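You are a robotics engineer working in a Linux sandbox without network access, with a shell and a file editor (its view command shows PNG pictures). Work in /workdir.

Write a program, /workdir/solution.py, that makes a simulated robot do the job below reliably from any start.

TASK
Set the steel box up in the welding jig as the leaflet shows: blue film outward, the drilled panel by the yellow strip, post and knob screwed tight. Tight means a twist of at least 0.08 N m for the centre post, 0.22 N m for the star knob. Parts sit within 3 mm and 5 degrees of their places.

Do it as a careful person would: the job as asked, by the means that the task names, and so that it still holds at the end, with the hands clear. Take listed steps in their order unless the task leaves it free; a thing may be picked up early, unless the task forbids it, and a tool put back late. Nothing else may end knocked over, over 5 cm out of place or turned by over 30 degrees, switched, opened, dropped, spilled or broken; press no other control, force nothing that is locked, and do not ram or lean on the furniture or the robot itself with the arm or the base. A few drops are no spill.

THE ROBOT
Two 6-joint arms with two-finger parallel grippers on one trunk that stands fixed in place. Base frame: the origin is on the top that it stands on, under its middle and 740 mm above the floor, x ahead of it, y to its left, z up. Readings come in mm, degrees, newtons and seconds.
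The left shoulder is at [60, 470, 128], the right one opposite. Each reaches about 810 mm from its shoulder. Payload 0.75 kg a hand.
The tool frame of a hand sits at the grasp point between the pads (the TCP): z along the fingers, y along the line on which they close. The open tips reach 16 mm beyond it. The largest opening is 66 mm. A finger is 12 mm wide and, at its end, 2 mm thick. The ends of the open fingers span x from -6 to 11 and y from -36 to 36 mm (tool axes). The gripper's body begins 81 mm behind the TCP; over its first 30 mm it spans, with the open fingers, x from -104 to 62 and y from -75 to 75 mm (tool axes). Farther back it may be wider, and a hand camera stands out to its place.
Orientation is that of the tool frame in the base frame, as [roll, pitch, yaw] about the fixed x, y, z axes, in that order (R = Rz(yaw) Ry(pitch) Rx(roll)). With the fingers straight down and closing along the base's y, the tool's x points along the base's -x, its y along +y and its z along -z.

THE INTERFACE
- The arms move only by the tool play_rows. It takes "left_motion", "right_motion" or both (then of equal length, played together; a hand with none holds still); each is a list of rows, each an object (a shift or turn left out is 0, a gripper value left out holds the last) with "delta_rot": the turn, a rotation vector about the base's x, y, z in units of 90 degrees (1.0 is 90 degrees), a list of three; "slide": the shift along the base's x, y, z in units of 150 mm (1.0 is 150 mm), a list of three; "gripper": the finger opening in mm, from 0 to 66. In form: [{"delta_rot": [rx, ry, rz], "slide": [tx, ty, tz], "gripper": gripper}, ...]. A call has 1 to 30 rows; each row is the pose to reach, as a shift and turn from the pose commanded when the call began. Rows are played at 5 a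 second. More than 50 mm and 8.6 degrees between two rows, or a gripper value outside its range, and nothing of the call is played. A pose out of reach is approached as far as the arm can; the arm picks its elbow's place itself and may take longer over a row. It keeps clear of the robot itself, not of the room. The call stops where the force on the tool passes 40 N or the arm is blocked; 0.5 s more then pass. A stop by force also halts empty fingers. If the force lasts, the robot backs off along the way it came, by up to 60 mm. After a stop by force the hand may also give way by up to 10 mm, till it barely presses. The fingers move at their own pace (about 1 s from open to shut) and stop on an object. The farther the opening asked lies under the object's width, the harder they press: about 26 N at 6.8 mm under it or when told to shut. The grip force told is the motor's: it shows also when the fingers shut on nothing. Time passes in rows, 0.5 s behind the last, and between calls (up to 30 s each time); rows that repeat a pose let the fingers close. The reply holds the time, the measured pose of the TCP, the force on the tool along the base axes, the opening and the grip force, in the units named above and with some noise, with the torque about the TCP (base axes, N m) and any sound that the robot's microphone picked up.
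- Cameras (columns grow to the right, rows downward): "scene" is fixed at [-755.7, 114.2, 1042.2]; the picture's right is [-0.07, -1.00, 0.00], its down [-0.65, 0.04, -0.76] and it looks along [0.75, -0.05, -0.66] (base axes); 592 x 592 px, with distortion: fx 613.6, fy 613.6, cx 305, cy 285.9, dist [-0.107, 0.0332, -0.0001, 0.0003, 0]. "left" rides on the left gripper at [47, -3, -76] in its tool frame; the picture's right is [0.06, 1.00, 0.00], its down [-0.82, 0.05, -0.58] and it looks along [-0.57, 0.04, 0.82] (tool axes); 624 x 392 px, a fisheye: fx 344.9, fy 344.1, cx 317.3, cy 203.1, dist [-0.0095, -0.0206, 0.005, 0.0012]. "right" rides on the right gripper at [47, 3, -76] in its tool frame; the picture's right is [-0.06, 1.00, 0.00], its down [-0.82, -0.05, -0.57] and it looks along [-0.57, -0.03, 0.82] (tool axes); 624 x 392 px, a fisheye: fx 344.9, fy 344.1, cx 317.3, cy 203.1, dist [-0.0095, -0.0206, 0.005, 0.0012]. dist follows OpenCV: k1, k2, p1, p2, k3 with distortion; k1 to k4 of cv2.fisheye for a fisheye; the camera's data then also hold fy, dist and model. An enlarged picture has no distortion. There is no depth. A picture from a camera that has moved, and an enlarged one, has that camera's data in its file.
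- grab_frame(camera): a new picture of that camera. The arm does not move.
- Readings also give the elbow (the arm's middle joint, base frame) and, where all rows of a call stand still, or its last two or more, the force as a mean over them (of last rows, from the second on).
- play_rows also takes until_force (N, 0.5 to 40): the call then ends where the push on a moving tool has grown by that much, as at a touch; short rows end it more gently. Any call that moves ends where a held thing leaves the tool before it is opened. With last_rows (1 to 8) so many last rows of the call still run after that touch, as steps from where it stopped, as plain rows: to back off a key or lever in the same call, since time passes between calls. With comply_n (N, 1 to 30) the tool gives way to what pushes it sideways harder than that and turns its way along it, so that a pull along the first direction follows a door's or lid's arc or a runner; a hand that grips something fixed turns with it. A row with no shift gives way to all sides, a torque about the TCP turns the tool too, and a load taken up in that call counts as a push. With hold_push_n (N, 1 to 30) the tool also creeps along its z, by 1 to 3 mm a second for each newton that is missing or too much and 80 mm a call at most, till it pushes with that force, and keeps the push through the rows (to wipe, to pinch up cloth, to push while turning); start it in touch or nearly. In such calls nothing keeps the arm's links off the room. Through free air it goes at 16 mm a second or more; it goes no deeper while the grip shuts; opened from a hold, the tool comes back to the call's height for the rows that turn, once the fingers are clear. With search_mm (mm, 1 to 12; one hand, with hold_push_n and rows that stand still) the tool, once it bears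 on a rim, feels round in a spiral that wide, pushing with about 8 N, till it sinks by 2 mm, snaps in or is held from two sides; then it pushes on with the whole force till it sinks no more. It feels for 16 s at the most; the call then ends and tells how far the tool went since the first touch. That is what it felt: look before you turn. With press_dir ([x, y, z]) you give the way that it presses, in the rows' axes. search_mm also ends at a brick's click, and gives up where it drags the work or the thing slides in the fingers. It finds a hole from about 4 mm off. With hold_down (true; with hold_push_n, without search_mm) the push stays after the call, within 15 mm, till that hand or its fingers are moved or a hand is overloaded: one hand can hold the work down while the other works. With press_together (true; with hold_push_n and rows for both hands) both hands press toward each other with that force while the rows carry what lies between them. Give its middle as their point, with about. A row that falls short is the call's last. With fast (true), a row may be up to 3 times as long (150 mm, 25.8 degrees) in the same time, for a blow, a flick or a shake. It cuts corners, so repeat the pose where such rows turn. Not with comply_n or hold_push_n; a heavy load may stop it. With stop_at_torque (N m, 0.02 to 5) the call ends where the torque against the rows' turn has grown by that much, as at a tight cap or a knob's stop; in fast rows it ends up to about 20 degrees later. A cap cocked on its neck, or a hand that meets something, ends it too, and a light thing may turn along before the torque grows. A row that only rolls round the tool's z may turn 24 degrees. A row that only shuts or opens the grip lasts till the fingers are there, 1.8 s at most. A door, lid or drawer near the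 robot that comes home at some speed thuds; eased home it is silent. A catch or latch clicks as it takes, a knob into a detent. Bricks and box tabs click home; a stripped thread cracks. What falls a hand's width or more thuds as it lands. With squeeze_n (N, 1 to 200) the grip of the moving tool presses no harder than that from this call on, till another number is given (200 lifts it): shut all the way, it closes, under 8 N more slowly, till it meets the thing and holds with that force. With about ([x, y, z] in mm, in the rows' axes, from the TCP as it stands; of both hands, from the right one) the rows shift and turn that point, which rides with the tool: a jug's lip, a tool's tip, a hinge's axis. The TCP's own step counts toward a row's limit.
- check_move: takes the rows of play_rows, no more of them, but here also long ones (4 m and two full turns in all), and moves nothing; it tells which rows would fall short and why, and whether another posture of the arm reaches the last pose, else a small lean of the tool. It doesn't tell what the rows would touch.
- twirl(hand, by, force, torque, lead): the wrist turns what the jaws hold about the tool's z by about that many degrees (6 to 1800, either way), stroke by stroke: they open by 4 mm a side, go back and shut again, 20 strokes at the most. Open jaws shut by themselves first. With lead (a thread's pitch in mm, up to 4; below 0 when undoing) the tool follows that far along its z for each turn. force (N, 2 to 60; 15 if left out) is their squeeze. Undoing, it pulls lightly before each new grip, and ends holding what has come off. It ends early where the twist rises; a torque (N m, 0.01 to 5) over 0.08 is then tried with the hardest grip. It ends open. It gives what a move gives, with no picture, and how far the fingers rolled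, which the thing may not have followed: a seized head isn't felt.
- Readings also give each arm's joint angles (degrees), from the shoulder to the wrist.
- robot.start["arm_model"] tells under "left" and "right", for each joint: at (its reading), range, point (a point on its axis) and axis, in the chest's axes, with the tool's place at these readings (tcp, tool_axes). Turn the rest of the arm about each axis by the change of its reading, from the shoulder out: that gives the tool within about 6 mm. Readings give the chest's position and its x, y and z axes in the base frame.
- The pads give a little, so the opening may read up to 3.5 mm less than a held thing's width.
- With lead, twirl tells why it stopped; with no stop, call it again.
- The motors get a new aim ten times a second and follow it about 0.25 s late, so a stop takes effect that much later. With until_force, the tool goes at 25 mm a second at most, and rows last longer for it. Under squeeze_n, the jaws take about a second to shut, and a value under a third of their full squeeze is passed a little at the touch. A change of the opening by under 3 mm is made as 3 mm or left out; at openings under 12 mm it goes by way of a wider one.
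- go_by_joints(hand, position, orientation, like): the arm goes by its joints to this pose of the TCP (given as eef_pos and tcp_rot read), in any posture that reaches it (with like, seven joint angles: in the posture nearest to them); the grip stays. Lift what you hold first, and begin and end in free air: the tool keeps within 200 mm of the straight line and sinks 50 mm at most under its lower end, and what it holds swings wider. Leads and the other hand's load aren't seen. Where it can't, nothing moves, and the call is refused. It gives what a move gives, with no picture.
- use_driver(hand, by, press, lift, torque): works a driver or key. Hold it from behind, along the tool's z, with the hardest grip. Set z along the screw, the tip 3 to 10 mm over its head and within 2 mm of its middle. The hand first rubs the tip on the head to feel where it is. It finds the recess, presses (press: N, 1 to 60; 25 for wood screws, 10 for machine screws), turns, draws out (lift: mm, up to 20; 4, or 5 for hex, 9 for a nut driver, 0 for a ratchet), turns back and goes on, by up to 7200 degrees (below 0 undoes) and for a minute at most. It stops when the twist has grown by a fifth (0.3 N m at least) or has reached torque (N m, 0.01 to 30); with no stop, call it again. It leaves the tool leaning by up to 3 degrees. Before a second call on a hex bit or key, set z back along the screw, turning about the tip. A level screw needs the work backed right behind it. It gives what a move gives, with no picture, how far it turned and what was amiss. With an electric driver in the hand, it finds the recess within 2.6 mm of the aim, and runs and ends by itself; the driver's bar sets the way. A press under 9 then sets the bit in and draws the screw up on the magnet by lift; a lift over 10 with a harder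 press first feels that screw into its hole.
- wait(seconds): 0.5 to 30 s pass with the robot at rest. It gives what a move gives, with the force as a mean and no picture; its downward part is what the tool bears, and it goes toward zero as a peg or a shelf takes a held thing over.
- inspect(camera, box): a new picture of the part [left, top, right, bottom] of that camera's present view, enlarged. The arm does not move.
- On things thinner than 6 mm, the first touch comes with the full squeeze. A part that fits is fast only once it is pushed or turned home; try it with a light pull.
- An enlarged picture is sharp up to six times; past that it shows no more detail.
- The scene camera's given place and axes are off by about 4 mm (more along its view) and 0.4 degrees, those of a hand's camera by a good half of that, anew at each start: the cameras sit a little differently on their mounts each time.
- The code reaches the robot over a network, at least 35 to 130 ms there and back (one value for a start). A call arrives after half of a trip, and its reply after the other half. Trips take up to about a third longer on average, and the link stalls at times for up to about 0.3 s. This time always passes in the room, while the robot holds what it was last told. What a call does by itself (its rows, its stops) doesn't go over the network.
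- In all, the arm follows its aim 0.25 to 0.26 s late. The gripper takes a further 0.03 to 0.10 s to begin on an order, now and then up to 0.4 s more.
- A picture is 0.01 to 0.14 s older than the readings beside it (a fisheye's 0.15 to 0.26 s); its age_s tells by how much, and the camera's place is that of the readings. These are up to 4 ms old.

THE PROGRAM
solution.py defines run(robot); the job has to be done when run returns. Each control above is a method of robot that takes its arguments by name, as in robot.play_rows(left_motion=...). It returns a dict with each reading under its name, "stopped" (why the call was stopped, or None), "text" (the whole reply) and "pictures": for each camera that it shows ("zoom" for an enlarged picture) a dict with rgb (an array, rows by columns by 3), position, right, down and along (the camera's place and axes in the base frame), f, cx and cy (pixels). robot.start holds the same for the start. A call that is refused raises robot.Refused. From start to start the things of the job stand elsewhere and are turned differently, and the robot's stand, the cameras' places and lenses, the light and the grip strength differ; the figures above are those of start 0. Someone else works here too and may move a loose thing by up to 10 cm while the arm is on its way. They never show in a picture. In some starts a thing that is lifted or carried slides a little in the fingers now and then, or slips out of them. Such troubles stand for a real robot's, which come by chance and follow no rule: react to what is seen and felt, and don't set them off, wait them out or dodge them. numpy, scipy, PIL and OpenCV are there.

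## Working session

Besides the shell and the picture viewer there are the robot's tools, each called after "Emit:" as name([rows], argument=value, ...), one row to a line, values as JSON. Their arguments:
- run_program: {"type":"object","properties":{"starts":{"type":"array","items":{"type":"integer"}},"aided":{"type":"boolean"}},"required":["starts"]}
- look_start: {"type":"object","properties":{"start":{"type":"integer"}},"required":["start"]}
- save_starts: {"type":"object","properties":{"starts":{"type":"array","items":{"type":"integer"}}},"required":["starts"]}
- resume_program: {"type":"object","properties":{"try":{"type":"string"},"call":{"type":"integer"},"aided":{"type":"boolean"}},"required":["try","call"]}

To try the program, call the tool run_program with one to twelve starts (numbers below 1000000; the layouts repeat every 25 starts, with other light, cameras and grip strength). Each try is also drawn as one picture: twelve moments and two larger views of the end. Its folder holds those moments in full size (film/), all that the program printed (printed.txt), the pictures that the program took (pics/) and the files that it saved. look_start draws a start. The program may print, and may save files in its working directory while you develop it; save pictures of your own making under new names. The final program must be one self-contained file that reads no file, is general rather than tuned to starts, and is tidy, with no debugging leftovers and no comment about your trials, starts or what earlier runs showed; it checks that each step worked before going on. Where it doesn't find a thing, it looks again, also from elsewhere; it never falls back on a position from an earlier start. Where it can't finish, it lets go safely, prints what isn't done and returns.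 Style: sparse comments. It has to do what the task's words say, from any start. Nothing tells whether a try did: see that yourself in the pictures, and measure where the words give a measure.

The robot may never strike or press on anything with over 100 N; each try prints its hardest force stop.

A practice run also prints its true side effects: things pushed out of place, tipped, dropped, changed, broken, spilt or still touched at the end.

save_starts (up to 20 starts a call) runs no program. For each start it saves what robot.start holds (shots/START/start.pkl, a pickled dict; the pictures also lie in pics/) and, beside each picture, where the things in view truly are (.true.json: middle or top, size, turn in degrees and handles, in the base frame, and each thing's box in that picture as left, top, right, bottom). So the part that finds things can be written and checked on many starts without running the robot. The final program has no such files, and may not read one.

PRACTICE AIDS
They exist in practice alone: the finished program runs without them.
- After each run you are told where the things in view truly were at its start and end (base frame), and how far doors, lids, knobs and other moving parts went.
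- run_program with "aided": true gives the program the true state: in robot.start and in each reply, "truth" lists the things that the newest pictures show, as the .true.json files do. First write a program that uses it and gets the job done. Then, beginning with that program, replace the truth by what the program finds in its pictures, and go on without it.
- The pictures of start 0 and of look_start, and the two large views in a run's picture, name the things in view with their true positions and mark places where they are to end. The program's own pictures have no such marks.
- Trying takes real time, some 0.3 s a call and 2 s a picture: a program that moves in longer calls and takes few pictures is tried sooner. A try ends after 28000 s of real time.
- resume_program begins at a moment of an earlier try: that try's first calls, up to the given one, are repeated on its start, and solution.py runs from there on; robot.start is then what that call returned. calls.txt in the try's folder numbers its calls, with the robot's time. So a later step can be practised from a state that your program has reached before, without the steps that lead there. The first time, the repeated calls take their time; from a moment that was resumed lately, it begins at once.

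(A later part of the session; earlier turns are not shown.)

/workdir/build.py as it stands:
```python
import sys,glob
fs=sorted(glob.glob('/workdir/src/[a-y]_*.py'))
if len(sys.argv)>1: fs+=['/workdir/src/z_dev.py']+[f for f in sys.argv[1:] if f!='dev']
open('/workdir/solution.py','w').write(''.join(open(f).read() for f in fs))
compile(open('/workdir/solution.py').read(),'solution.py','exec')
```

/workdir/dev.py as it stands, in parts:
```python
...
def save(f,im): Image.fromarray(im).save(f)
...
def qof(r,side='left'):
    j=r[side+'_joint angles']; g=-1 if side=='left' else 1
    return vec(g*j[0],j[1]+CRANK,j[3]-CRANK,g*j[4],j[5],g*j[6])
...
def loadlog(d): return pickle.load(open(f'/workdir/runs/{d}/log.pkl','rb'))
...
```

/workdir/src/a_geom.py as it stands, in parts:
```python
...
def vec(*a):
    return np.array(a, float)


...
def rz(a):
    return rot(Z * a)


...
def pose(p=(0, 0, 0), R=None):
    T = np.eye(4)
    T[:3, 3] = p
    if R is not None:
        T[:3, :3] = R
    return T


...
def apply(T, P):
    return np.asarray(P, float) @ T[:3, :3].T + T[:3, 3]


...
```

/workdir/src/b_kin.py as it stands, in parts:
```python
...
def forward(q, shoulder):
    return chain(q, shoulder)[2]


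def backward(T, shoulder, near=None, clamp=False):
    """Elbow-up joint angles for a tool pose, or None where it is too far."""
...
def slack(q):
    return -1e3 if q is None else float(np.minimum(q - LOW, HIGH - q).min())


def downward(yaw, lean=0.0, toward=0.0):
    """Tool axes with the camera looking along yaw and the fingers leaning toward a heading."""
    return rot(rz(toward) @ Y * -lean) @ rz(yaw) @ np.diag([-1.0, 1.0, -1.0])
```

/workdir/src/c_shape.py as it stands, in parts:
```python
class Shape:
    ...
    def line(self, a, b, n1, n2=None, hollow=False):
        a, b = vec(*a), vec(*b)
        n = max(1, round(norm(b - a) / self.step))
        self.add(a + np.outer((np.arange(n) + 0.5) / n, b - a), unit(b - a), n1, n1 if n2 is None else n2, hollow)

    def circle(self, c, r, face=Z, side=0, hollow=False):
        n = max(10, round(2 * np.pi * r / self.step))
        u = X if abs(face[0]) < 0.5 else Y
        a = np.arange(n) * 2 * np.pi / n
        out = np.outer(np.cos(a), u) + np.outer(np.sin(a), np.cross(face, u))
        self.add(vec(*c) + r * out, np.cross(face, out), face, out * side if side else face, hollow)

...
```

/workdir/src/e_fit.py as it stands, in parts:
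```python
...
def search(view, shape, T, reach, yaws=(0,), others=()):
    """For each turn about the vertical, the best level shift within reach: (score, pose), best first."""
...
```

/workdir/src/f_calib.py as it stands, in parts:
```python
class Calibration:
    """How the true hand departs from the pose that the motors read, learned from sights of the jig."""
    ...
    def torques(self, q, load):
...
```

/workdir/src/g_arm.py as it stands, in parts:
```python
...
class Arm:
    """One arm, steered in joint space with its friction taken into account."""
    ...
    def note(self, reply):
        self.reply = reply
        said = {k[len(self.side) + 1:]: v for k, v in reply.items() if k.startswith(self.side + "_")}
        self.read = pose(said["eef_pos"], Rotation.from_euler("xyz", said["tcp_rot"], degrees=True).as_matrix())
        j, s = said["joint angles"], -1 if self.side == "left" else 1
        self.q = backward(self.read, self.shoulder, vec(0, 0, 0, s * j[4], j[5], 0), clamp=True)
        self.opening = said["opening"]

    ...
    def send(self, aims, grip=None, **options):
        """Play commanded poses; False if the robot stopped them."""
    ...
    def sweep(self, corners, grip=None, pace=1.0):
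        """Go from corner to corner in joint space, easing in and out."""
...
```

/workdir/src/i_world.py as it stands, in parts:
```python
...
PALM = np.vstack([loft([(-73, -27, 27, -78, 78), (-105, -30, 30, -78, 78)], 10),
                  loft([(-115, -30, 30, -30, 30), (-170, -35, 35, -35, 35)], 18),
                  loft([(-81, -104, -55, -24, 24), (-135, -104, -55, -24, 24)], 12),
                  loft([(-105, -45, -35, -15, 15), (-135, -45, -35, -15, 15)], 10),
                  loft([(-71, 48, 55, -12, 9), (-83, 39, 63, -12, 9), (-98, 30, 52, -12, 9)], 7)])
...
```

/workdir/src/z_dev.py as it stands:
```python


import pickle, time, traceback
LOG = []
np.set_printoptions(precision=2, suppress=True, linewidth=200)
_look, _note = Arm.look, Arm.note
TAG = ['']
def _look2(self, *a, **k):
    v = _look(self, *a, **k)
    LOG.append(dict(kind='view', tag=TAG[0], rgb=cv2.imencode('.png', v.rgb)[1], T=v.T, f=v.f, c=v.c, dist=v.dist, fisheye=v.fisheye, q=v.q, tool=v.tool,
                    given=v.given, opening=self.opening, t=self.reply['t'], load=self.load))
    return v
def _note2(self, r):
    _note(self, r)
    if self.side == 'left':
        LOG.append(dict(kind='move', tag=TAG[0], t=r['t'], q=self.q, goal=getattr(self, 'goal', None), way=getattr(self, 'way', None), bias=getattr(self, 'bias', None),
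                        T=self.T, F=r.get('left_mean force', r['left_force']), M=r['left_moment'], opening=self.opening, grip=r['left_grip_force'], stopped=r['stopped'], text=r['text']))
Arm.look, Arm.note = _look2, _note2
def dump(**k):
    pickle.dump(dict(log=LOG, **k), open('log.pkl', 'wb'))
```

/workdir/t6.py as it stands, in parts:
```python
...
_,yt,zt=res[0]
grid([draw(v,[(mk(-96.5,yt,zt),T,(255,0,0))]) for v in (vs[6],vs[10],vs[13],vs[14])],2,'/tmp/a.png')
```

```bash
cd /workdir && python3 -c "import matplotlib; print(matplotlib.__version__)"; cat > t7.py <<'E'
from dev import *
W=np.full((4*230,6*230,3),255,np.uint8); row=0
for d in ('011_start10','011_start0'):
    D=loadlog(d)['D']; n=len(D)//2
    for part in (D[:n],D[n:]):
        c=np.array([p[1] for p in part]); q=np.array([p[2] for p in part])
        for j in range(6):
            o=vec(j*230+115,row*230+115); P=(np.stack([c[:,j],-q[:,j]+np.mean(q[:49,j])],1)*75+o).astype(np.int32)
            cv2.line(W,tuple((o+(-100,100)).astype(int)),tuple((o+(100,-100)).astype(int)),(200,200,200))
            cv2.polylines(W,[P[:49]],False,(255,0,0),1)
            for k in range(49,len(P)-3): cv2.circle(W,tuple(int(a) for a in P[k]),2,(0,150,0) if abs(q[k,j]-q[k-1,j])>.03 else (0,0,255),-1)
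            cv2.putText(W,'%.2f'%np.mean(q[:49,j]),(j*230+5,row*230+15),0,.5,(0,0,0))
        row+=1; print(q[-4:]-q[-4])
save('/tmp/a.png',W)
E
python3 t7.py
```

```text
[[ 0.    0.    0.    0.    0.    0.  ]
 [-0.01 -0.05  0.03 -0.01 -0.08 -0.01]
 [-0.03 -0.   -0.06 -0.01 -0.04 -0.03]
 [-0.04  0.01 -0.09 -0.01 -0.02 -0.05]]
[[ 0.    0.    0.    0.    0.    0.  ]
 [ 0.02 -0.07  0.09  0.09 -0.03  0.02]
 [ 0.02  0.06 -0.16  0.09  0.11  0.02]
 [ 0.02  0.05 -0.19  0.09  0.14  0.02]]
[[ 0.    0.    0.    0.    0.    0.  ]
 [-0.02  0.01  0.01 -0.   -0.02 -0.02]
 [-0.02  0.    0.04 -0.   -0.04 -0.02]
 [-0.04 -0.    0.04  0.   -0.04  0.06]]
[[ 0.    0.    0.    0.    0.    0.  ]
 [ 0.07 -0.02  0.02 -0.09  0.   -0.03]
 [ 0.08 -0.07  0.1  -0.09 -0.03 -0.01]
 [ 0.13 -0.17  0.26 -0.11 -0.09  0.03]]Traceback (most recent call last):
  File "<string>", line 1, in <module>
    import matplotlib; print(matplotlib.__version__)
    ^^^^^^^^^^^^^^^^^
ModuleNotFoundError: No module named 'matplotlib'
```

View /tmp/a.png

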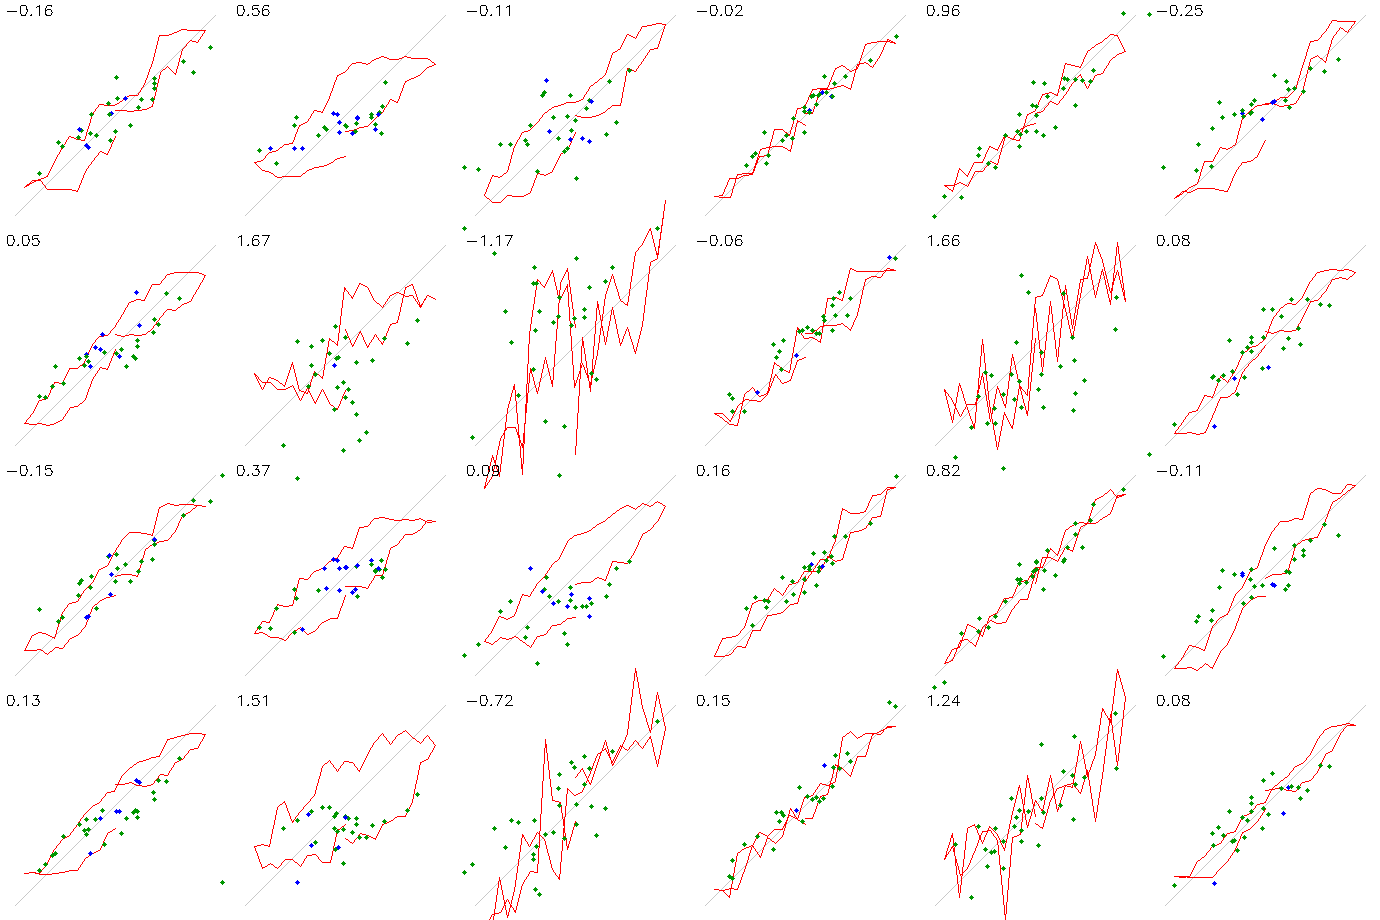

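```bash
cd /workdir && cat > t7.py <<'E'
from dev import *
import re
L=loadlog('011_start0'); m=[e for e in L['log'] if e['kind']=='move']
def g(t,k): return re.search(k+r': (\[.*?\])',t).group(1)
for e in m[-8:]+m[90:100]:
    t=e['text']; print(g(t,'left_eef_pos'),g(t,'left_tcp_rot'),g(t,'left_joint angles'),g(t,'left_elbow'),'|',g(t,'right_eef_pos'),g(t,'right_tcp_rot'),g(t,'right_joint angles'))
print(m[-1]['text'])
E
python3 t7.py
```

```text
[619.7, 473.1, 291.5] [-179.8, 23.1, 180.0] [-0.5, 31.5, 0.0, 34.3, 0.4, 91.2, -0.4] [268.2, 472.1, 352.8] | [395.0, -469.4, 202.1] [-179.9, -1.2, -179.6] [0.2, -3.6, 0.0, 99.2, -0.1, 85.7, -0.2]
[624.3, 475.4, 292.2] [179.6, 24.2, -179.9] [-0.5, 31.8, 0.0, 34.1, -0.3, 89.9, -0.3] [268.8, 472.1, 351.9] | [395.0, -469.4, 202.1] [-179.9, -1.2, -179.6] [0.2, -3.6, 0.0, 99.2, -0.1, 85.7, -0.2]
[622.1, 466.4, 285.0] [179.6, 22.9, 179.5] [0.5, 31.6, 0.0, 35.4, -0.4, 90.0, 0.0] [268.0, 468.0, 352.0] | [395.0, -469.4, 202.1] [-179.9, -1.2, -179.6] [0.2, -3.6, 0.0, 99.2, -0.1, 85.7, -0.2]
[618.7, 462.2, 286.5] [-179.2, 22.3, 179.5] [0.5, 31.6, 0.0, 35.1, 0.7, 91.1, 0.0] [268.0, 468.0, 352.0] | [395.0, -469.4, 202.1] [-179.9, -1.2, -179.6] [0.2, -3.6, 0.0, 99.2, -0.1, 85.7, -0.2]
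[620.3, 471.1, 283.9] [-179.7, 22.3, -179.7] [-0.2, 31.7, 0.0, 35.5, 0.3, 90.6, 0.0] [268.0, 470.9, 351.9] | [395.0, -469.4, 202.1] [-179.9, -1.2, -179.6] [0.2, -3.6, 0.0, 99.2, -0.1, 85.7, -0.2]
[620.2, 471.5, 284.0] [-179.6, 22.3, -179.6] [-0.3, 31.6, 0.0, 35.5, 0.3, 90.6, 0.1] [268.0, 470.9, 351.9] | [395.0, -469.4, 202.1] [-179.9, -1.2, -179.6] [0.2, -3.6, 0.0, 99.2, -0.1, 85.7, -0.2]
[620.1, 471.6, 284.0] [-179.6, 22.3, -179.6] [-0.3, 31.6, 0.0, 35.5, 0.3, 90.6, 0.1] [268.0, 470.9, 351.9] | [395.0, -469.4, 202.1] [-179.9, -1.2, -179.6] [0.2, -3.6, 0.0, 99.2, -0.1, 85.7, -0.2]
[619.8, 472.0, 284.1] [-179.6, 22.3, -179.6] [-0.3, 31.6, 0.0, 35.6, 0.3, 90.6, 0.1] [268.0, 470.9, 351.9] | [395.0, -469.4, 202.1] [-179.9, -1.2, -179.6] [0.2, -3.6, 0.0, 99.2, -0.1, 85.7, -0.2]
[618.9, 476.2, 286.8] [179.2, 22.4, 180.0] [-0.4, 31.4, 0.0, 35.3, -0.6, 90.9, -0.4] [267.2, 471.2, 353.1] | [395.0, -469.3, 202.1] [-179.9, -1.2, -179.6] [0.2, -3.6, 0.0, 99.2, -0.1, 85.7, -0.2]
[619.2, 477.1, 285.4] [179.3, 22.3, -179.9] [-0.5, 31.4, 0.0, 35.5, -0.5, 90.7, -0.5] [267.1, 472.0, 353.1] | [395.0, -469.3, 202.1] [-179.9, -1.2, -179.6] [0.2, -3.6, 0.0, 99.2, -0.1, 85.7, -0.2]
[618.1, 478.0, 283.0] [179.0, 21.7, -180.0] [-0.5, 31.6, 0.0, 35.6, -0.8, 91.2, -0.6] [267.9, 472.1, 352.2] | [395.0, -469.3, 202.1] [-179.9, -1.2, -179.6] [0.2, -3.6, 0.0, 99.2, -0.1, 85.7, -0.2]
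[619.2, 479.7, 278.5] [178.9, 21.5, 179.9] [-0.7, 31.7, 0.0, 36.4, -0.8, 90.5, -0.8] [267.9, 473.1, 351.9] | [395.0, -469.3, 202.1] [-179.9, -1.2, -179.6] [0.2, -3.6, 0.0, 99.2, -0.1, 85.7, -0.2]
[618.4, 481.1, 278.9] [178.6, 21.2, 179.9] [-0.8, 31.7, 0.0, 36.2, -1.0, 91.0, -0.9] [267.9, 473.1, 351.9] | [395.0, -469.3, 202.1] [-179.9, -1.2, -179.6] [0.2, -3.6, 0.0, 99.2, -0.1, 85.7, -0.2]
[617.5, 482.4, 274.9] [178.5, 20.2, 179.8] [-0.9, 32.2, 0.0, 35.9, -1.2, 91.8, -1.1] [269.9, 473.0, 350.0] | [395.0, -469.3, 202.1] [-179.9, -1.2, -179.6] [0.2, -3.6, 0.0, 99.2, -0.1, 85.7, -0.2]
[619.1, 482.8, 272.1] [178.4, 20.3, 179.7] [-0.9, 32.3, 0.0, 36.3, -1.2, 91.1, -1.2] [271.3, 473.1, 349.9] | [395.0, -469.3, 202.1] [-179.9, -1.2, -179.6] [0.2, -3.6, 0.0, 99.2, -0.1, 85.7, -0.2]
[617.2, 484.6, 272.2] [178.4, 19.7, 179.9] [-1.1, 32.4, 0.0, 35.9, -1.2, 92.0, -1.2] [270.9, 474.1, 348.9] | [395.0, -469.3, 202.1] [-179.9, -1.2, -179.6] [0.2, -3.6, 0.0, 99.2, -0.1, 85.7, -0.2]
[617.0, 484.8, 273.5] [178.4, 19.7, 179.9] [-1.1, 32.6, 0.0, 35.3, -1.2, 92.4, -1.2] [271.9, 474.1, 348.8] | [395.0, -469.4, 202.1] [-179.9, -1.2, -179.6] [0.2, -3.6, 0.0, 99.2, -0.1, 85.7, -0.2]
[618.5, 484.4, 272.9] [178.5, 20.1, 179.9] [-1.1, 32.6, 0.0, 35.4, -1.1, 91.9, -1.2] [271.9, 474.1, 348.8] | [395.0, -469.4, 202.1] [-179.9, -1.2, -179.6] [0.2, -3.6, 0.0, 99.2, -0.1, 85.7, -0.2]
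t: 164.8
left_eef_pos: [619.8, 472.0, 284.1]
left_tcp_rot: [-179.6, 22.3, -179.6]
left_force: [4.8, -0.5, 3.0]
left_mean force: [6.03, -0.18, 2.53]
left_moment: [0.04, 0.01, -0.07]
left_opening: 66.0
left_grip_force: 0.0
left_joint angles: [-0.3, 31.6, 0.0, 35.6, 0.3, 90.6, 0.1]
left_elbow: [268.0, 470.9, 351.9]
right_eef_pos: [395.0, -469.4, 202.1]
right_tcp_rot: [-179.9, -1.2, -179.6]
right_force: [-0.7, 0.0, 0.0]
right_mean force: [-0.13, 0.16, -0.27]
right_moment: [-0.03, -0.01, -0.01]
right_opening: 66.0
right_grip_force: 0.1
right_joint angles: [0.2, -3.6, 0.0, 99.2, -0.1, 85.7, -0.2]
right_elbow: [100.9, -470.2, 431.2]
chest position: [-0.1, 0.0, 128.0]
chest axes: [[1.0, 0.0, 0.0], [0.0, 1.0, 0.0], [0.0, 0.0, 1.0]]
```

```bash
cd /workdir && sed -n 20,24p runs/011_start0/calls.txt | cut -c1-300; cat > exp3.py <<'E'

def run(robot):
    arm = Arm(robot, 'left'); D = []
    def do(tag, rows):
        arm.note(robot.play_rows(left_motion=rows)); D.append((tag, arm.reply['t'], arm.reply['left_joint angles'], arm.reply['left_eef_pos'], arm.reply['left_tcp_rot']))
    try:
        q0 = backward(pose((620, 470, 300), downward(0, 25, 0)), arm.shoulder); arm.sweep([q0])
        for k in range(10): do('zero', [{}] * 2)
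        for k in range(10): do('tiny', [{'slide': [1e-4, 0, 0]}] * 2)
        for k in range(20): do('x-.3', [{'slide': [-.002, 0, 0]}] * 2)
        for k in range(20): do('x+.3', [{'slide': [.002, 0, 0]}] * 2)
        for k in range(12): do('x3', [{'slide': [.02 * (-1) ** (k + 1), 0, 0]}] * 2)
        for k in range(12): do('x3long', [{'slide': [.02 * (-1) ** (k + 1), 0, 0]}] * 8)
        for k in range(12): do('rot', [{'delta_rot': [0, .001, 0]}] * 2)
        for k in range(8): arm.note(robot.wait(seconds=2)); D.append(('wait', arm.reply['t'], arm.reply['left_joint angles'], arm.reply['left_eef_pos'], arm.reply['left_tcp_rot']))
    except Exception: traceback.print_exc(file=__import__('sys').stdout)
    dump(D=D)
E
python3 build.py exp3.py
```

```text
20 20.2 s play_rows
21 21.1 s play_rows
22 22.1 s play_rows
23 23.0 s play_rows
24 24.0 s play_rows
```

Emit:
run_program(starts=[0])

```text
start 0: the program ran to its end; ended at 129 s after 105 calls; force stops 0; side effects: none; picture: runs/012_start0/film.png
truly, at the start (base frame, mm): slotted block middle [422.0, 146.0, 14.0], turned -1.0 degrees; drilled side panel middle [454.0, 492.0, 45.0], turned -62.0 degrees; slotted block middle [344.0, 56.0, 14.0], turned -148.0 degrees; short side panel middle [413.0, 470.0, 45.0], turned -62.0 degrees; slotted block middle [92.0, 115.0, 14.0], turned 55.0 degrees; long side panel middle [495.0, 513.0, 45.0], turned -62.0 degrees; slotted block middle [214.0, 63.0, 14.0], turned -154.0 degrees; short side panel middle [373.0, 449.0, 45.0], turned -62.0 degrees; purge ring middle [659.0, 492.0, 7.0], turned 42.0 degrees; top cover middle [153.0, -81.0, 15.0], turned -31.0 degrees; thrust washer middle [778.0, 344.0, 5.0], turned 162.0 degrees;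 centre post middle [584.0, 421.0, 70.0], turned -106.0 degrees; star knob middle [528.0, 199.0, 12.0], turned 160.0 degrees; panel rack middle [434.0, 481.0, 14.0], turned -152.0 degrees; peg board middle [563.0, 349.0, 12.0], turned -106.0 degrees; leaflet middle [601.0, 101.0, 133.0], turned -137.0 degrees
truly, at the end (base frame, mm): slotted block middle [422.0, 146.0, 14.0], turned -1.0 degrees; drilled side panel middle [454.0, 492.0, 45.0], turned -62.0 degrees; slotted block middle [344.0, 56.0, 14.0], turned -148.0 degrees; short side panel middle [413.0, 470.0, 45.0], turned -62.0 degrees; slotted block middle [92.0, 115.0, 14.0], turned 55.0 degrees; long side panel middle [495.0, 513.0, 45.0], turned -62.0 degrees; slotted block middle [214.0, 63.0, 14.0], turned -154.0 degrees; short side panel middle [373.0, 449.0, 45.0], turned -62.0 degrees; purge ring middle [659.0, 492.0, 7.0], turned 42.0 degrees; top cover middle [153.0, -81.0, 15.0], turned -31.0 degrees; thrust washer middle [778.0, 344.0, 5.0], turned 162.0 degrees; centre post middle [584.0, 421.0, 70.0], turned -106.0 degrees; star knob middle [528.0, 199.0, 12.0], turned 160.0 degrees; peg board middle [563.0, 349.0, 12.0], turned -106.0 degrees; panel rack middle [434.0, 481.0, 14.0], turned -152.0 degrees; leaflet middle [601.0, 101.0, 133.0], turned -137.0 degrees
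```

```bash
cd /workdir && cat > t7.py <<'E'
from dev import *
D=loadlog('012_start0')['D']
for tag in dict.fromkeys(d[0] for d in D):
    d=[x for x in D if x[0]==tag]
    print(tag,'dt',round(d[-1][1]-d[-2][1],1))
    for n,f in (('q1',lambda x:x[2][1]),('q2',lambda x:x[2][3]),('q4',lambda x:x[2][5]),('q0',lambda x:x[2][0]),('x',lambda x:x[3][0]-600),('y',lambda x:x[3][1]-400),('z',lambda x:x[3][2]-200)): print('  ',n,' '.join('%.1f'%f(x) for x in d))
E
python3 t7.py
```

```text
zero dt 0.9
   q1 31.0 31.1 31.1 31.1 31.1 31.1 31.1 31.1 31.1 31.1
   q2 34.9 34.8 34.8 34.8 34.7 34.7 34.7 34.7 34.6 34.6
   q4 89.9 89.9 89.9 89.8 89.8 89.8 89.8 89.8 89.8 89.8
   q0 -0.3 -0.3 -0.3 -0.3 -0.3 -0.3 -0.3 -0.3 -0.3 -0.3
   x 21.6 21.7 21.8 21.9 22.0 22.0 22.1 22.2 22.3 22.3
   y 73.0 73.0 73.0 73.1 73.1 73.0 73.1 73.1 73.1 73.2
   z 94.5 94.6 94.8 94.8 94.9 95.0 95.1 95.1 95.2 95.2
tiny dt 0.9
   q1 31.2 31.2 31.2 31.2 31.2 31.2 31.2 31.2 31.2 31.2
   q2 34.6 34.6 34.6 34.5 34.5 34.5 34.5 34.5 34.5 34.5
   q4 89.8 89.8 89.8 89.8 89.8 89.8 89.8 89.8 89.8 89.8
   q0 -0.3 -0.3 -0.3 -0.3 -0.3 -0.3 -0.3 -0.3 -0.3 -0.3
   x 22.4 22.4 22.5 22.4 22.4 22.5 22.5 22.6 22.6 22.7
   y 73.2 73.2 73.2 73.4 73.4 73.4 73.4 73.5 73.5 73.5
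   z 95.2 95.3 95.3 95.3 95.3 95.3 95.3 95.3 95.3 95.3
x-.3 dt 0.9
   q1 31.2 31.3 31.3 31.3 31.3 31.3 31.3 31.3 31.3 31.0 31.0 30.8 30.8 30.5 30.5 30.5 30.3 30.3 30.0 29.9
   q2 34.4 34.4 35.2 35.2 35.7 35.7 35.7 35.7 35.8 36.7 36.7 37.1 37.1 37.5 37.5 37.5 37.7 37.8 38.4 38.5
   q4 89.8 89.8 89.2 89.2 89.0 89.0 89.0 89.0 89.0 88.6 88.6 88.4 88.4 88.3 88.3 88.2 88.2 88.2 87.8 87.8
   q0 -0.3 -0.3 -0.3 -0.3 -0.3 -0.3 -0.3 -0.3 -0.3 -0.3 -0.3 -0.4 -0.4 -0.4 -0.4 -0.4 -0.4 -0.4 -0.4 -0.4
   x 22.7 22.7 24.2 24.1 24.3 24.3 24.2 24.1 24.1 23.6 23.5 23.1 23.0 22.6 22.5 22.4 21.6 21.5 20.7 20.6
   y 73.5 73.6 73.3 73.3 73.4 73.5 73.5 73.5 73.5 73.6 73.6 73.4 73.4 73.5 73.5 73.5 73.6 73.7 73.7 73.7
   z 95.3 95.3 91.0 90.9 88.1 88.1 88.1 88.2 88.2 85.4 85.5 85.3 85.3 85.7 85.8 85.9 86.2 86.3 86.0 86.0
x+.3 dt 1.0
   q1 29.9 29.9 29.9 29.8 29.8 29.8 29.8 29.8 29.8 29.7 29.8 29.8 30.0 30.1 30.1 30.1 30.5 30.5 30.5 30.6
   q2 38.5 38.6 38.5 38.5 38.5 38.5 38.0 37.9 37.9 37.4 37.3 37.3 36.8 36.8 36.8 36.7 35.9 35.9 35.9 35.8
   q4 87.8 87.8 87.8 87.8 87.8 87.8 88.3 88.3 88.3 88.5 88.5 88.5 88.7 88.7 88.7 88.7 89.1 89.1 89.1 89.1
   q0 -0.4 -0.4 -0.4 -0.4 -0.4 -0.4 -0.4 -0.4 -0.4 -0.4 -0.4 -0.4 -0.4 -0.4 -0.4 -0.4 -0.4 -0.4 -0.4 -0.4
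   x 20.6 20.4 20.3 20.4 20.3 20.3 19.4 19.5 19.5 19.5 19.6 19.7 20.2 20.3 20.3 20.4 21.5 21.6 21.7 21.7
   y 73.7 73.7 73.7 73.5 73.5 73.5 73.6 73.6 73.6 73.8 73.8 73.8 73.7 73.7 73.7 73.7 73.7 73.7 73.7 73.7
   z 86.1 86.2 86.4 86.5 86.7 86.9 90.0 90.2 90.4 93.9 94.0 94.1 94.2 94.3 94.3 94.4 94.4 94.5 94.6 94.7
x3 dt 1.0
   q1 30.7 30.8 31.0 30.8 31.0 30.8 30.9 30.9 31.0 30.9 31.0 31.0
   q2 36.6 35.4 36.5 35.6 36.3 35.5 36.0 35.2 36.4 35.6 36.5 35.0
   q4 88.7 89.3 88.6 89.1 88.7 89.2 88.9 89.5 88.7 89.2 88.6 89.5
   q0 -0.4 -0.4 -0.4 -0.4 -0.4 -0.4 -0.4 -0.4 -0.4 -0.4 -0.4 -0.4
   x 22.3 22.4 23.6 22.6 23.6 22.3 23.1 21.9 23.6 22.5 23.6 22.3
   y 73.8 73.6 73.8 73.8 73.7 73.7 73.6 73.6 74.0 73.8 73.7 73.7
   z 89.4 94.0 87.0 93.1 88.1 93.8 90.1 94.8 87.2 93.0 87.0 94.6
x3long dt 2.2
   q1 30.9 30.8 30.9 30.9 31.0 30.9 30.9 30.8 30.9 30.8 30.9 30.8
   q2 36.8 35.4 36.5 35.2 36.3 35.7 36.8 35.5 36.6 35.5 36.6 35.6
   q4 88.5 89.3 88.7 89.4 88.8 89.1 88.5 89.2 88.6 89.2 88.6 89.1
   q0 -0.4 -0.4 -0.4 -0.4 -0.4 -0.4 -0.4 -0.4 -0.4 -0.4 -0.4 -0.4
   x 23.3 22.1 23.1 22.2 23.4 22.4 23.4 22.2 23.2 22.3 23.4 22.5
   y 73.8 73.7 73.7 73.9 73.9 74.0 73.9 73.7 73.8 73.6 73.9 73.9
   z 85.6 94.5 87.7 94.7 88.0 92.2 85.4 94.2 87.0 93.8 87.1 93.7
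rot dt 0.9
   q1 30.8 30.8 30.8 31.8 31.8 31.8 31.8 31.8 31.9 33.2 33.2 33.3
   q2 35.6 35.5 35.5 33.6 33.5 33.5 33.5 33.4 33.4 30.8 30.8 30.9
   q4 89.1 89.1 89.1 90.7 90.7 90.7 90.7 90.7 90.7 92.6 92.6 92.3
   q0 -0.4 -0.4 -0.4 -0.4 -0.4 -0.4 -0.4 -0.4 -0.4 -0.4 -0.4 -0.4
   x 22.6 22.6 22.7 22.6 22.3 22.4 22.5 22.5 22.6 23.0 23.0 24.3
   y 73.9 73.9 73.9 73.9 73.9 73.9 73.9 73.9 73.9 74.1 74.1 74.2
   z 93.8 93.9 94.0 94.1 94.1 94.2 94.3 94.4 94.5 95.1 95.2 94.1
wait dt 2.6
   q1 33.3 33.3 33.3 33.3 33.3 33.3 33.3 33.3
   q2 30.9 30.9 30.9 30.9 30.9 30.9 30.9 31.0
   q4 92.3 92.3 92.3 92.3 92.3 92.3 92.3 92.3
   q0 -0.4 -0.4 -0.4 -0.4 -0.4 -0.4 -0.4 -0.4
   x 24.3 24.2 24.2 24.2 24.2 24.2 24.2 24.2
   y 74.2 74.2 74.2 74.2 74.2 73.8 73.9 73.9
   z 94.0 93.8 93.7 93.7 93.6 93.4 93.3 93.3
```

```bash
cd /workdir
cat > exp3.py <<'E'

def run(robot):
    arm = Arm(robot, 'left'); D = []
    rng = np.random.default_rng(1)
    try:
        T = pose((300, 350, 310), downward(-20))
        r = robot.go_by_joints(hand='left', position=T[:3, 3].tolist(), orientation=Rotation.from_matrix(T[:3, :3]).as_euler('xyz', degrees=True).tolist(), like=arm.reply['left_joint angles'])
        print(r['text'][-330:], r['t'], r['left_eef_pos'], r['left_tcp_rot']); arm.note(r); arm.aim = T
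        def to(c):
            P = forward(c, arm.shoulder); q = arm.q
            arm.send([P, P @ pose(R=rz(0.7)), P]); D.append((c, q, arm.q, arm.reply['t'], arm.reply['left_joint angles']))
        for k in range(14):
            while 1:
                az = rng.uniform(-60, 20); lean = rng.uniform(0, 45)
                T = pose(arm.shoulder * (1, 1, 0) + rz(az) @ X * rng.uniform(220, 680) + Z * 310, downward(az + rng.uniform(-120, 120), lean, az + rng.uniform(-50, 50)))
                c = backward(T, arm.shoulder)
                if slack(c) > 6 and apply(T, PALM)[:, 2].min() > 290: break
            last = backward(arm.aim, arm.shoulder); n = int(np.abs(c - last).max() / 4) + 2
            arm.send([forward(last + (c - last) * s, arm.shoulder) for s in np.linspace(0, 1, n)[1:]])
            to(c)
            for i in range(7):
                c = c + rng.choice([-1, 1], 6) * rng.uniform(.6, 1.6, 6) * (.7, 1, 1, .6, .6, .6); to(c)
    except Exception: traceback.print_exc(file=__import__('sys').stdout)
    dump(D=D)
E
python3 build.py exp3.py
```

```text
(no output)
```

Emit:
run_program(starts=[0,10])

```text
start 0: the program ran to its end; ended at 201 s after 131 calls; force stops 0; side effects: none; picture: runs/013_start0/film.png
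truly, at the start (base frame, mm): slotted block middle [422.0, 146.0, 14.0], turned -1.0 degrees; drilled side panel middle [454.0, 492.0, 45.0], turned -62.0 degrees; slotted block middle [344.0, 56.0, 14.0], turned -148.0 degrees; short side panel middle [413.0, 470.0, 45.0], turned -62.0 degrees; slotted block middle [92.0, 115.0, 14.0], turned 55.0 degrees; long side panel middle [495.0, 513.0, 45.0], turned -62.0 degrees; slotted block middle [214.0, 63.0, 14.0], turned -154.0 degrees; short side panel middle [373.0, 449.0, 45.0], turned -62.0 degrees; purge ring middle [659.0, 492.0, 7.0], turned 42.0 degrees; top cover middle [153.0, -81.0, 15.0], turned -31.0 degrees; thrust washer middle [778.0, 344.0, 5.0], turned 162.0 degrees; centre post middle [584.0, 421.0, 70.0], turned -106.0 degrees; star knob middle [528.0, 199.0, 12.0], turned 160.0 degrees; panel rack middle [434.0, 481.0, 14.0], turned -152.0 degrees; peg board middle [563.0, 349.0, 12.0], turned -106.0 degrees; leaflet middle [601.0, 101.0, 133.0], turned -137.0 degrees
truly, at the end (base frame, mm): slotted block middle [422.0, 146.0, 14.0], turned -1.0 degrees; drilled side panel middle [454.0, 492.0, 45.0], turned -62.0 degrees; slotted block middle [344.0, 56.0, 14.0], turned -148.0 degrees; short side panel middle [413.0, 470.0, 45.0], turned -62.0 degrees; slotted block middle [92.0, 115.0, 14.0], turned 55.0 degrees; long side panel middle [495.0, 513.0, 45.0], turned -62.0 degrees; slotted block middle [214.0, 63.0, 14.0], turned -154.0 degrees; short side panel middle [373.0, 449.0, 45.0], turned -62.0 degrees; purge ring middle [659.0, 492.0, 7.0], turned 42.0 degrees; top cover middle [153.0, -81.0, 15.0], turned -31.0 degrees; thrust washer middle [778.0, 344.0, 5.0], turned 162.0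 degrees; centre post middle [584.0, 421.0, 70.0], turned -106.0 degrees; star knob middle [528.0, 199.0, 12.0], turned 160.0 degrees; panel rack middle [434.0, 481.0, 14.0], turned -152.0 degrees; peg board middle [563.0, 349.0, 12.0], turned -106.0 degrees
rot: [-179.9, -1.1, -179.6]
right_force: [-1.3, 0.6, -0.1]
right_moment: [0.04, -0.06, 0.03]
right_opening: 66.0
right_grip_force: 0.1
right_joint angles: [0.2, -3.7, 0.0, 99.3, -0.1, 85.5, -0.3]
right_elbow: [100.0, -470.0, 431.1]
chest position: [-0.1, 0.0, 128.0]
chest axes: [[1.0, 0.0, 0.0], [0.0, 1.0, 0.0], [0.0, 0.0, 1.0]] 1.1 [302.3, 347.4, 305.7] [179.9, -0.7, 160.4]

start 10: the program ran to its end; ended at 212 s after 131 calls; force stops 0; side effects: none; picture: runs/013_start10/film.png
truly, at the start (base frame, mm): slotted block middle [90.0, 65.0, 14.0], turned 49.0 degrees; drilled side panel middle [439.0, 519.0, 45.0], turned -48.0 degrees; slotted block middle [201.0, 1.0, 14.0], turned 142.0 degrees; short side panel middle [404.0, 488.0, 45.0], turned -48.0 degrees; slotted block middle [272.0, 41.0, 14.0], turned -33.0 degrees; long side panel middle [473.0, 549.0, 45.0], turned -48.0 degrees; slotted block middle [69.0, 210.0, 14.0], turned 13.0 degrees; short side panel middle [370.0, 458.0, 45.0], turned -48.0 degrees; purge ring middle [706.0, 315.0, 7.0], turned 18.0 degrees; top cover middle [144.0, -175.0, 15.0], turned 5.0 degrees; thrust washer middle [521.0, 610.0, 5.0], turned 76.0 degrees; centre post middle [626.0, 411.0, 70.0], turned -151.0 degrees; star knob middle [472.0, 338.0, 24.0], turned -165.0 degrees; panel rack middle [421.0, 504.0, 14.0], turned -138.0 degrees; peg board middle [560.0, 374.0, 12.0], turned -151.0 degrees
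truly, at the end (base frame, mm): slotted block middle [90.0, 65.0, 14.0], turned 49.0 degrees; drilled side panel middle [439.0, 519.0, 45.0], turned -48.0 degrees; slotted block middle [201.0, 1.0, 14.0], turned 142.0 degrees; short side panel middle [404.0, 488.0, 45.0], turned -48.0 degrees; slotted block middle [272.0, 41.0, 14.0], turned -33.0 degrees; long side panel middle [473.0, 549.0, 45.0], turned -48.0 degrees; slotted block middle [69.0, 210.0, 14.0], turned 13.0 degrees; short side panel middle [370.0, 458.0, 45.0], turned -48.0 degrees; purge ring middle [706.0, 315.0, 7.0], turned 18.0 degrees; top cover middle [144.0, -175.0, 15.0], turned 5.0 degrees; thrust washer middle [521.0, 610.0, 5.0], turned 76.0 degrees; centre post middle [626.0, 411.0, 70.0], turned -151.0 degrees; star knob middle [472.0, 338.0, 24.0], turned -165.0 degrees; panel rack middle [421.0, 504.0, 14.0], turned -138.0 degrees; peg board middle [560.0, 374.0, 12.0], turned -151.0 degrees
p_rot: [180.0, -1.2, -179.7]
right_force: [0.3, -0.1, 0.1]
right_moment: [-0.01, -0.06, 0.0]
right_opening: 66.1
right_grip_force: 0.0
right_joint angles: [0.0, -3.7, 0.0, 99.3, -0.1, 85.6, -0.3]
right_elbow: [99.9, -469.9, 430.8]
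chest position: [-0.2, -0.2, 127.9]
chest axes: [[1.0, 0.0, 0.0], [0.0, 1.0, 0.0], [0.0, 0.0, 1.0]] 1.3 [299.3, 352.4, 304.1] [179.8, -1.2, 160.2]
```

```bash
cd /workdir && cat > t7.py <<'E'
from dev import *
m=Calibration(vec(60,470,128))
for d in ('013_start0','013_start10'):
    D=loadlog(d)['D']; c=np.array([x[0] for x in D]); q0=np.array([x[1] for x in D]); q=np.array([x[2] for x in D])
    qj=np.array([qof({'left_joint angles':x[4]}) for x in D]); print(d,'q vs joints',(q-qj).mean(0),(q-qj).std(0))
    tau=np.array([m.torques(a,0) for a in q]); grp=np.arange(len(D))//8
    for j in range(6):
        ok=(np.abs(q-q0)[:,j]>0.15)&(np.arange(len(D))%8>0); w=np.sign(q-q0)[:,j]; y=(q-c)[:,j]
        A=np.stack([np.ones(len(D)),tau[:,j],-w,-w*np.abs(tau[:,j]),(q-q0)[:,j]],1)[ok]; x=np.linalg.solve(A.T@A+1e-3*np.eye(5),A.T@y[ok]); r=y[ok]-A@x
        loc=np.concatenate([r[grp[ok]==g]-r[grp[ok]==g].mean() for g in set(grp[ok])])
        print(j,ok.sum(),x.round(3),'res %.3f local %.3f'%(r.std(),loc.std()),'tau',tau[:,j].min().round(2),tau[:,j].max().round(2))
E
python3 t7.py
```

```text
013_start0 q vs joints [ 0.    0.01 -0.02 -0.   -0.02 -0.04] [0.04 0.04 0.06 0.07 0.06 0.06]
0 89 [-0.02  0.    0.25  0.    0.08] res 0.095 local 0.089 tau 0.0 0.0
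1 79 [ 0.08  0.16  0.1   0.05 -0.09] res 0.197 local 0.190 tau 1.07 7.22
2 79 [-1.13  0.49  0.17  0.09  0.11] res 0.170 local 0.158 tau 3.18 3.72
3 92 [ 0.01  0.85  0.15 -0.19  0.1 ] res 0.123 local 0.093 tau -0.37 0.31
4 93 [0.01 0.41 0.25 0.07 0.37] res 0.121 local 0.105 tau -0.07 0.32
5 93 [ 0.22  0.42  0.23 -0.75  0.24] res 0.133 local 0.117 tau -0.05 0.05
013_start10 q vs joints [ 0.05  0.01 -0.04 -0.02 -0.    0.01] [0.05 0.05 0.06 0.06 0.07 0.06]
0 87 [0.03 0.   0.38 0.   0.25] res 0.127 local 0.097 tau 0.0 0.0
1 77 [-0.02  0.17  0.17  0.07  0.01] res 0.162 local 0.147 tau 1.06 7.22
2 82 [-0.83  0.42  0.47  0.01  0.22] res 0.237 local 0.203 tau 3.17 3.72
3 95 [0.01 0.87 0.12 0.18 0.14] res 0.130 local 0.107 tau -0.37 0.31
4 94 [-0.05  0.61  0.22  0.16  0.35] res 0.154 local 0.137 tau -0.07 0.32
5 87 [ 0.25 -0.53  0.28 -2.02  0.14] res 0.183 local 0.151 tau -0.05 0.06
```

```bash
cd /workdir && cat > exp3.py <<'E'

def run(robot):
    arm = Arm(robot, 'left'); D = []
    try:
        for T in (pose((300, 300, 200), downward(-40)), pose((520, 380, 290), downward(0, 25, 0))):
          r = robot.go_by_joints(hand='left', position=T[:3, 3].tolist(), orientation=Rotation.from_matrix(T[:3, :3]).as_euler('xyz', degrees=True).tolist(), like=arm.reply['left_joint angles'])
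          arm.note(r); arm.aim = T; c0 = c = backward(T, arm.shoulder)
          for mode in 'ABC':
            rng = np.random.default_rng(1)
            for i in range(22):
                old = c; c = c0 + (-1) ** (i + np.arange(6) // 2 * (i // 8)) * rng.uniform(.5, .9, 6) * (.7, 1.2, 1, .6, .6, .6)
                P = forward(c, arm.shoulder); q = arm.q; w = [P @ pose(R=rz(a)) for a in (.7, -.7, .7, -.7)]
                ramp = [forward(old + (c - old) * s, arm.shoulder) @ pose(R=rz(.5 * (-1) ** k)) for k, s in enumerate((.3, .55, .7, .8, .9, .95))]
                arm.send({'A': [P, w[0], P], 'B': [P] + w + [P], 'C': ramp + [P] + w + [P]}[mode]); D.append((c, q, arm.q, mode + str(T[0, 3]), c - old))
    except Exception: traceback.print_exc(file=__import__('sys').stdout)
    dump(D=D)
E
python3 build.py exp3.py
```

```text
(no output)
```

Emit:
run_program(starts=[10])

```text
start 10: the program ran to its end; ended at 272 s after 134 calls; force stops 0; side effects: none; picture: runs/014_start10/film.png
truly, at the start (base frame, mm): slotted block middle [90.0, 65.0, 14.0], turned 49.0 degrees; drilled side panel middle [439.0, 519.0, 45.0], turned -48.0 degrees; slotted block middle [201.0, 1.0, 14.0], turned 142.0 degrees; short side panel middle [404.0, 488.0, 45.0], turned -48.0 degrees; slotted block middle [272.0, 41.0, 14.0], turned -33.0 degrees; long side panel middle [473.0, 549.0, 45.0], turned -48.0 degrees; slotted block middle [69.0, 210.0, 14.0], turned 13.0 degrees; short side panel middle [370.0, 458.0, 45.0], turned -48.0 degrees; purge ring middle [706.0, 315.0, 7.0], turned 18.0 degrees; top cover middle [144.0, -175.0, 15.0], turned 5.0 degrees; thrust washer middle [521.0, 610.0, 5.0], turned 76.0 degrees; centre post middle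 [626.0, 411.0, 70.0], turned -151.0 degrees; star knob middle [472.0, 338.0, 24.0], turned -165.0 degrees; panel rack middle [421.0, 504.0, 14.0], turned -138.0 degrees; peg board middle [560.0, 374.0, 12.0], turned -151.0 degrees
truly, at the end (base frame, mm): slotted block middle [90.0, 65.0, 14.0], turned 49.0 degrees; drilled side panel middle [439.0, 519.0, 45.0], turned -48.0 degrees; slotted block middle [201.0, 1.0, 14.0], turned 142.0 degrees; short side panel middle [404.0, 488.0, 45.0], turned -48.0 degrees; slotted block middle [272.0, 41.0, 14.0], turned -33.0 degrees; long side panel middle [473.0, 549.0, 45.0], turned -48.0 degrees; slotted block middle [69.0, 210.0, 14.0], turned 13.0 degrees; short side panel middle [370.0, 458.0, 45.0], turned -48.0 degrees; purge ring middle [706.0, 315.0, 7.0], turned 18.0 degrees; top cover middle [144.0, -175.0, 15.0], turned 5.0 degrees; thrust washer middle [521.0, 610.0, 5.0], turned 76.0 degrees; centre post middle [626.0, 411.0, 70.0], turned -151.0 degrees; star knob middle [472.0, 338.0, 24.0], turned -165.0 degrees; peg board middle [560.0, 374.0, 12.0], turned -151.0 degrees; panel rack middle [421.0, 504.0, 14.0], turned -138.0 degrees; leaflet middle [503.0, 24.0, 133.0], turned -131.0 degrees
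```

```bash
cd /workdir && cat > t7.py <<'E'
from dev import *
A=loadlog('014_start10')['D']
for tag in dict.fromkeys(x[3] for x in A):
    D=[x for x in A if x[3]==tag][1:]; c,q0,q,st=(np.array([x[k] for x in D]) for k in (0,1,2,4)); out=[]
    for j in range(6):
        ok=np.abs(st[:,j])>0.5; w=np.sign(st)[:,j]; y=(q-c)[:,j]; M=np.stack([np.ones(len(D)),-w],1)[ok]; x=np.linalg.lstsq(M,y[ok],rcond=None)[0]
        out.append('%5.2f %4.2f (%.2f)'%(*x,(y[ok]-M@x).std()))
    print(tag,' | '.join(out))
D=[x for x in A if x[3].startswith('C300')]
for j in (0,1,2): print(sorted((round(x[2][j]-D[0][0][j],2),round(x[2][j]-x[0][j],2)) for x in D if x[4][j]>.5).__repr__().replace('np.float64',''))
E
python3 t7.py
```

```text
A300.0  0.03 0.22 (0.12) |  0.62 0.36 (0.10) |  0.51 0.38 (0.16) |  0.01 0.01 (0.09) |  0.09 0.04 (0.14) |  0.32 0.10 (0.16)
B300.0 -0.06 0.18 (0.13) |  0.59 0.30 (0.10) |  0.57 0.30 (0.14) |  0.04 0.00 (0.10) | -0.03 0.03 (0.10) | -0.09 -0.01 (0.16)
C300.0 -0.07 0.21 (0.08) |  0.59 0.28 (0.08) |  0.48 0.31 (0.15) | -0.01 -0.01 (0.07) |  0.01 -0.04 (0.12) | -0.10 0.00 (0.12)
A520.0  0.03 0.26 (0.11) |  0.89 0.60 (0.10) |  0.66 0.24 (0.27) |  0.04 0.05 (0.10) |  0.11 0.14 (0.19) |  0.31 0.14 (0.16)
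B520.0  0.01 0.18 (0.08) |  0.93 0.48 (0.10) |  0.63 0.18 (0.15) |  0.04 0.06 (0.08) |  0.14 0.10 (0.18) | -0.06 -0.05 (0.12)
C520.0  0.04 0.20 (0.07) |  0.98 0.45 (0.10) |  0.68 0.19 (0.15) | -0.02 0.06 (0.10) |  0.06 -0.03 (0.13) |  0.01 0.05 (0.12)
[((-0.42), (-0.35)), ((-0.41), (-0.3)), ((-0.34), (-0.2)), ((-0.3), (-0.39)), ((-0.29), (-0.18)), ((-0.28), (-0.23)), ((-0.27), (-0.41)), ((-0.21), (-0.21)), ((-0.18), (-0.29)), ((-0.16), (-0.18)), ((-0.14), (-0.27))]
[((-0.25), (0.2)), ((-0.12), (0.31)), ((-0.02), (0.32)), ((0.1), (0.18)), ((0.11), (0.31)), ((0.16), (0.42)), ((0.18), (0.23)), ((0.2), (0.3)), ((0.25), (0.25)), ((0.25), (0.4)), ((0.35), (0.41))]
[((0.16), (0.06)), ((0.17), (0.12)), ((0.2), (0.04)), ((0.3), (0.06)), ((0.34), (0.21)), ((0.36), (0.09)), ((0.38), (0.17)), ((0.42), (0.36)), ((0.43), (0.43)), ((0.67), (0.39))]
```

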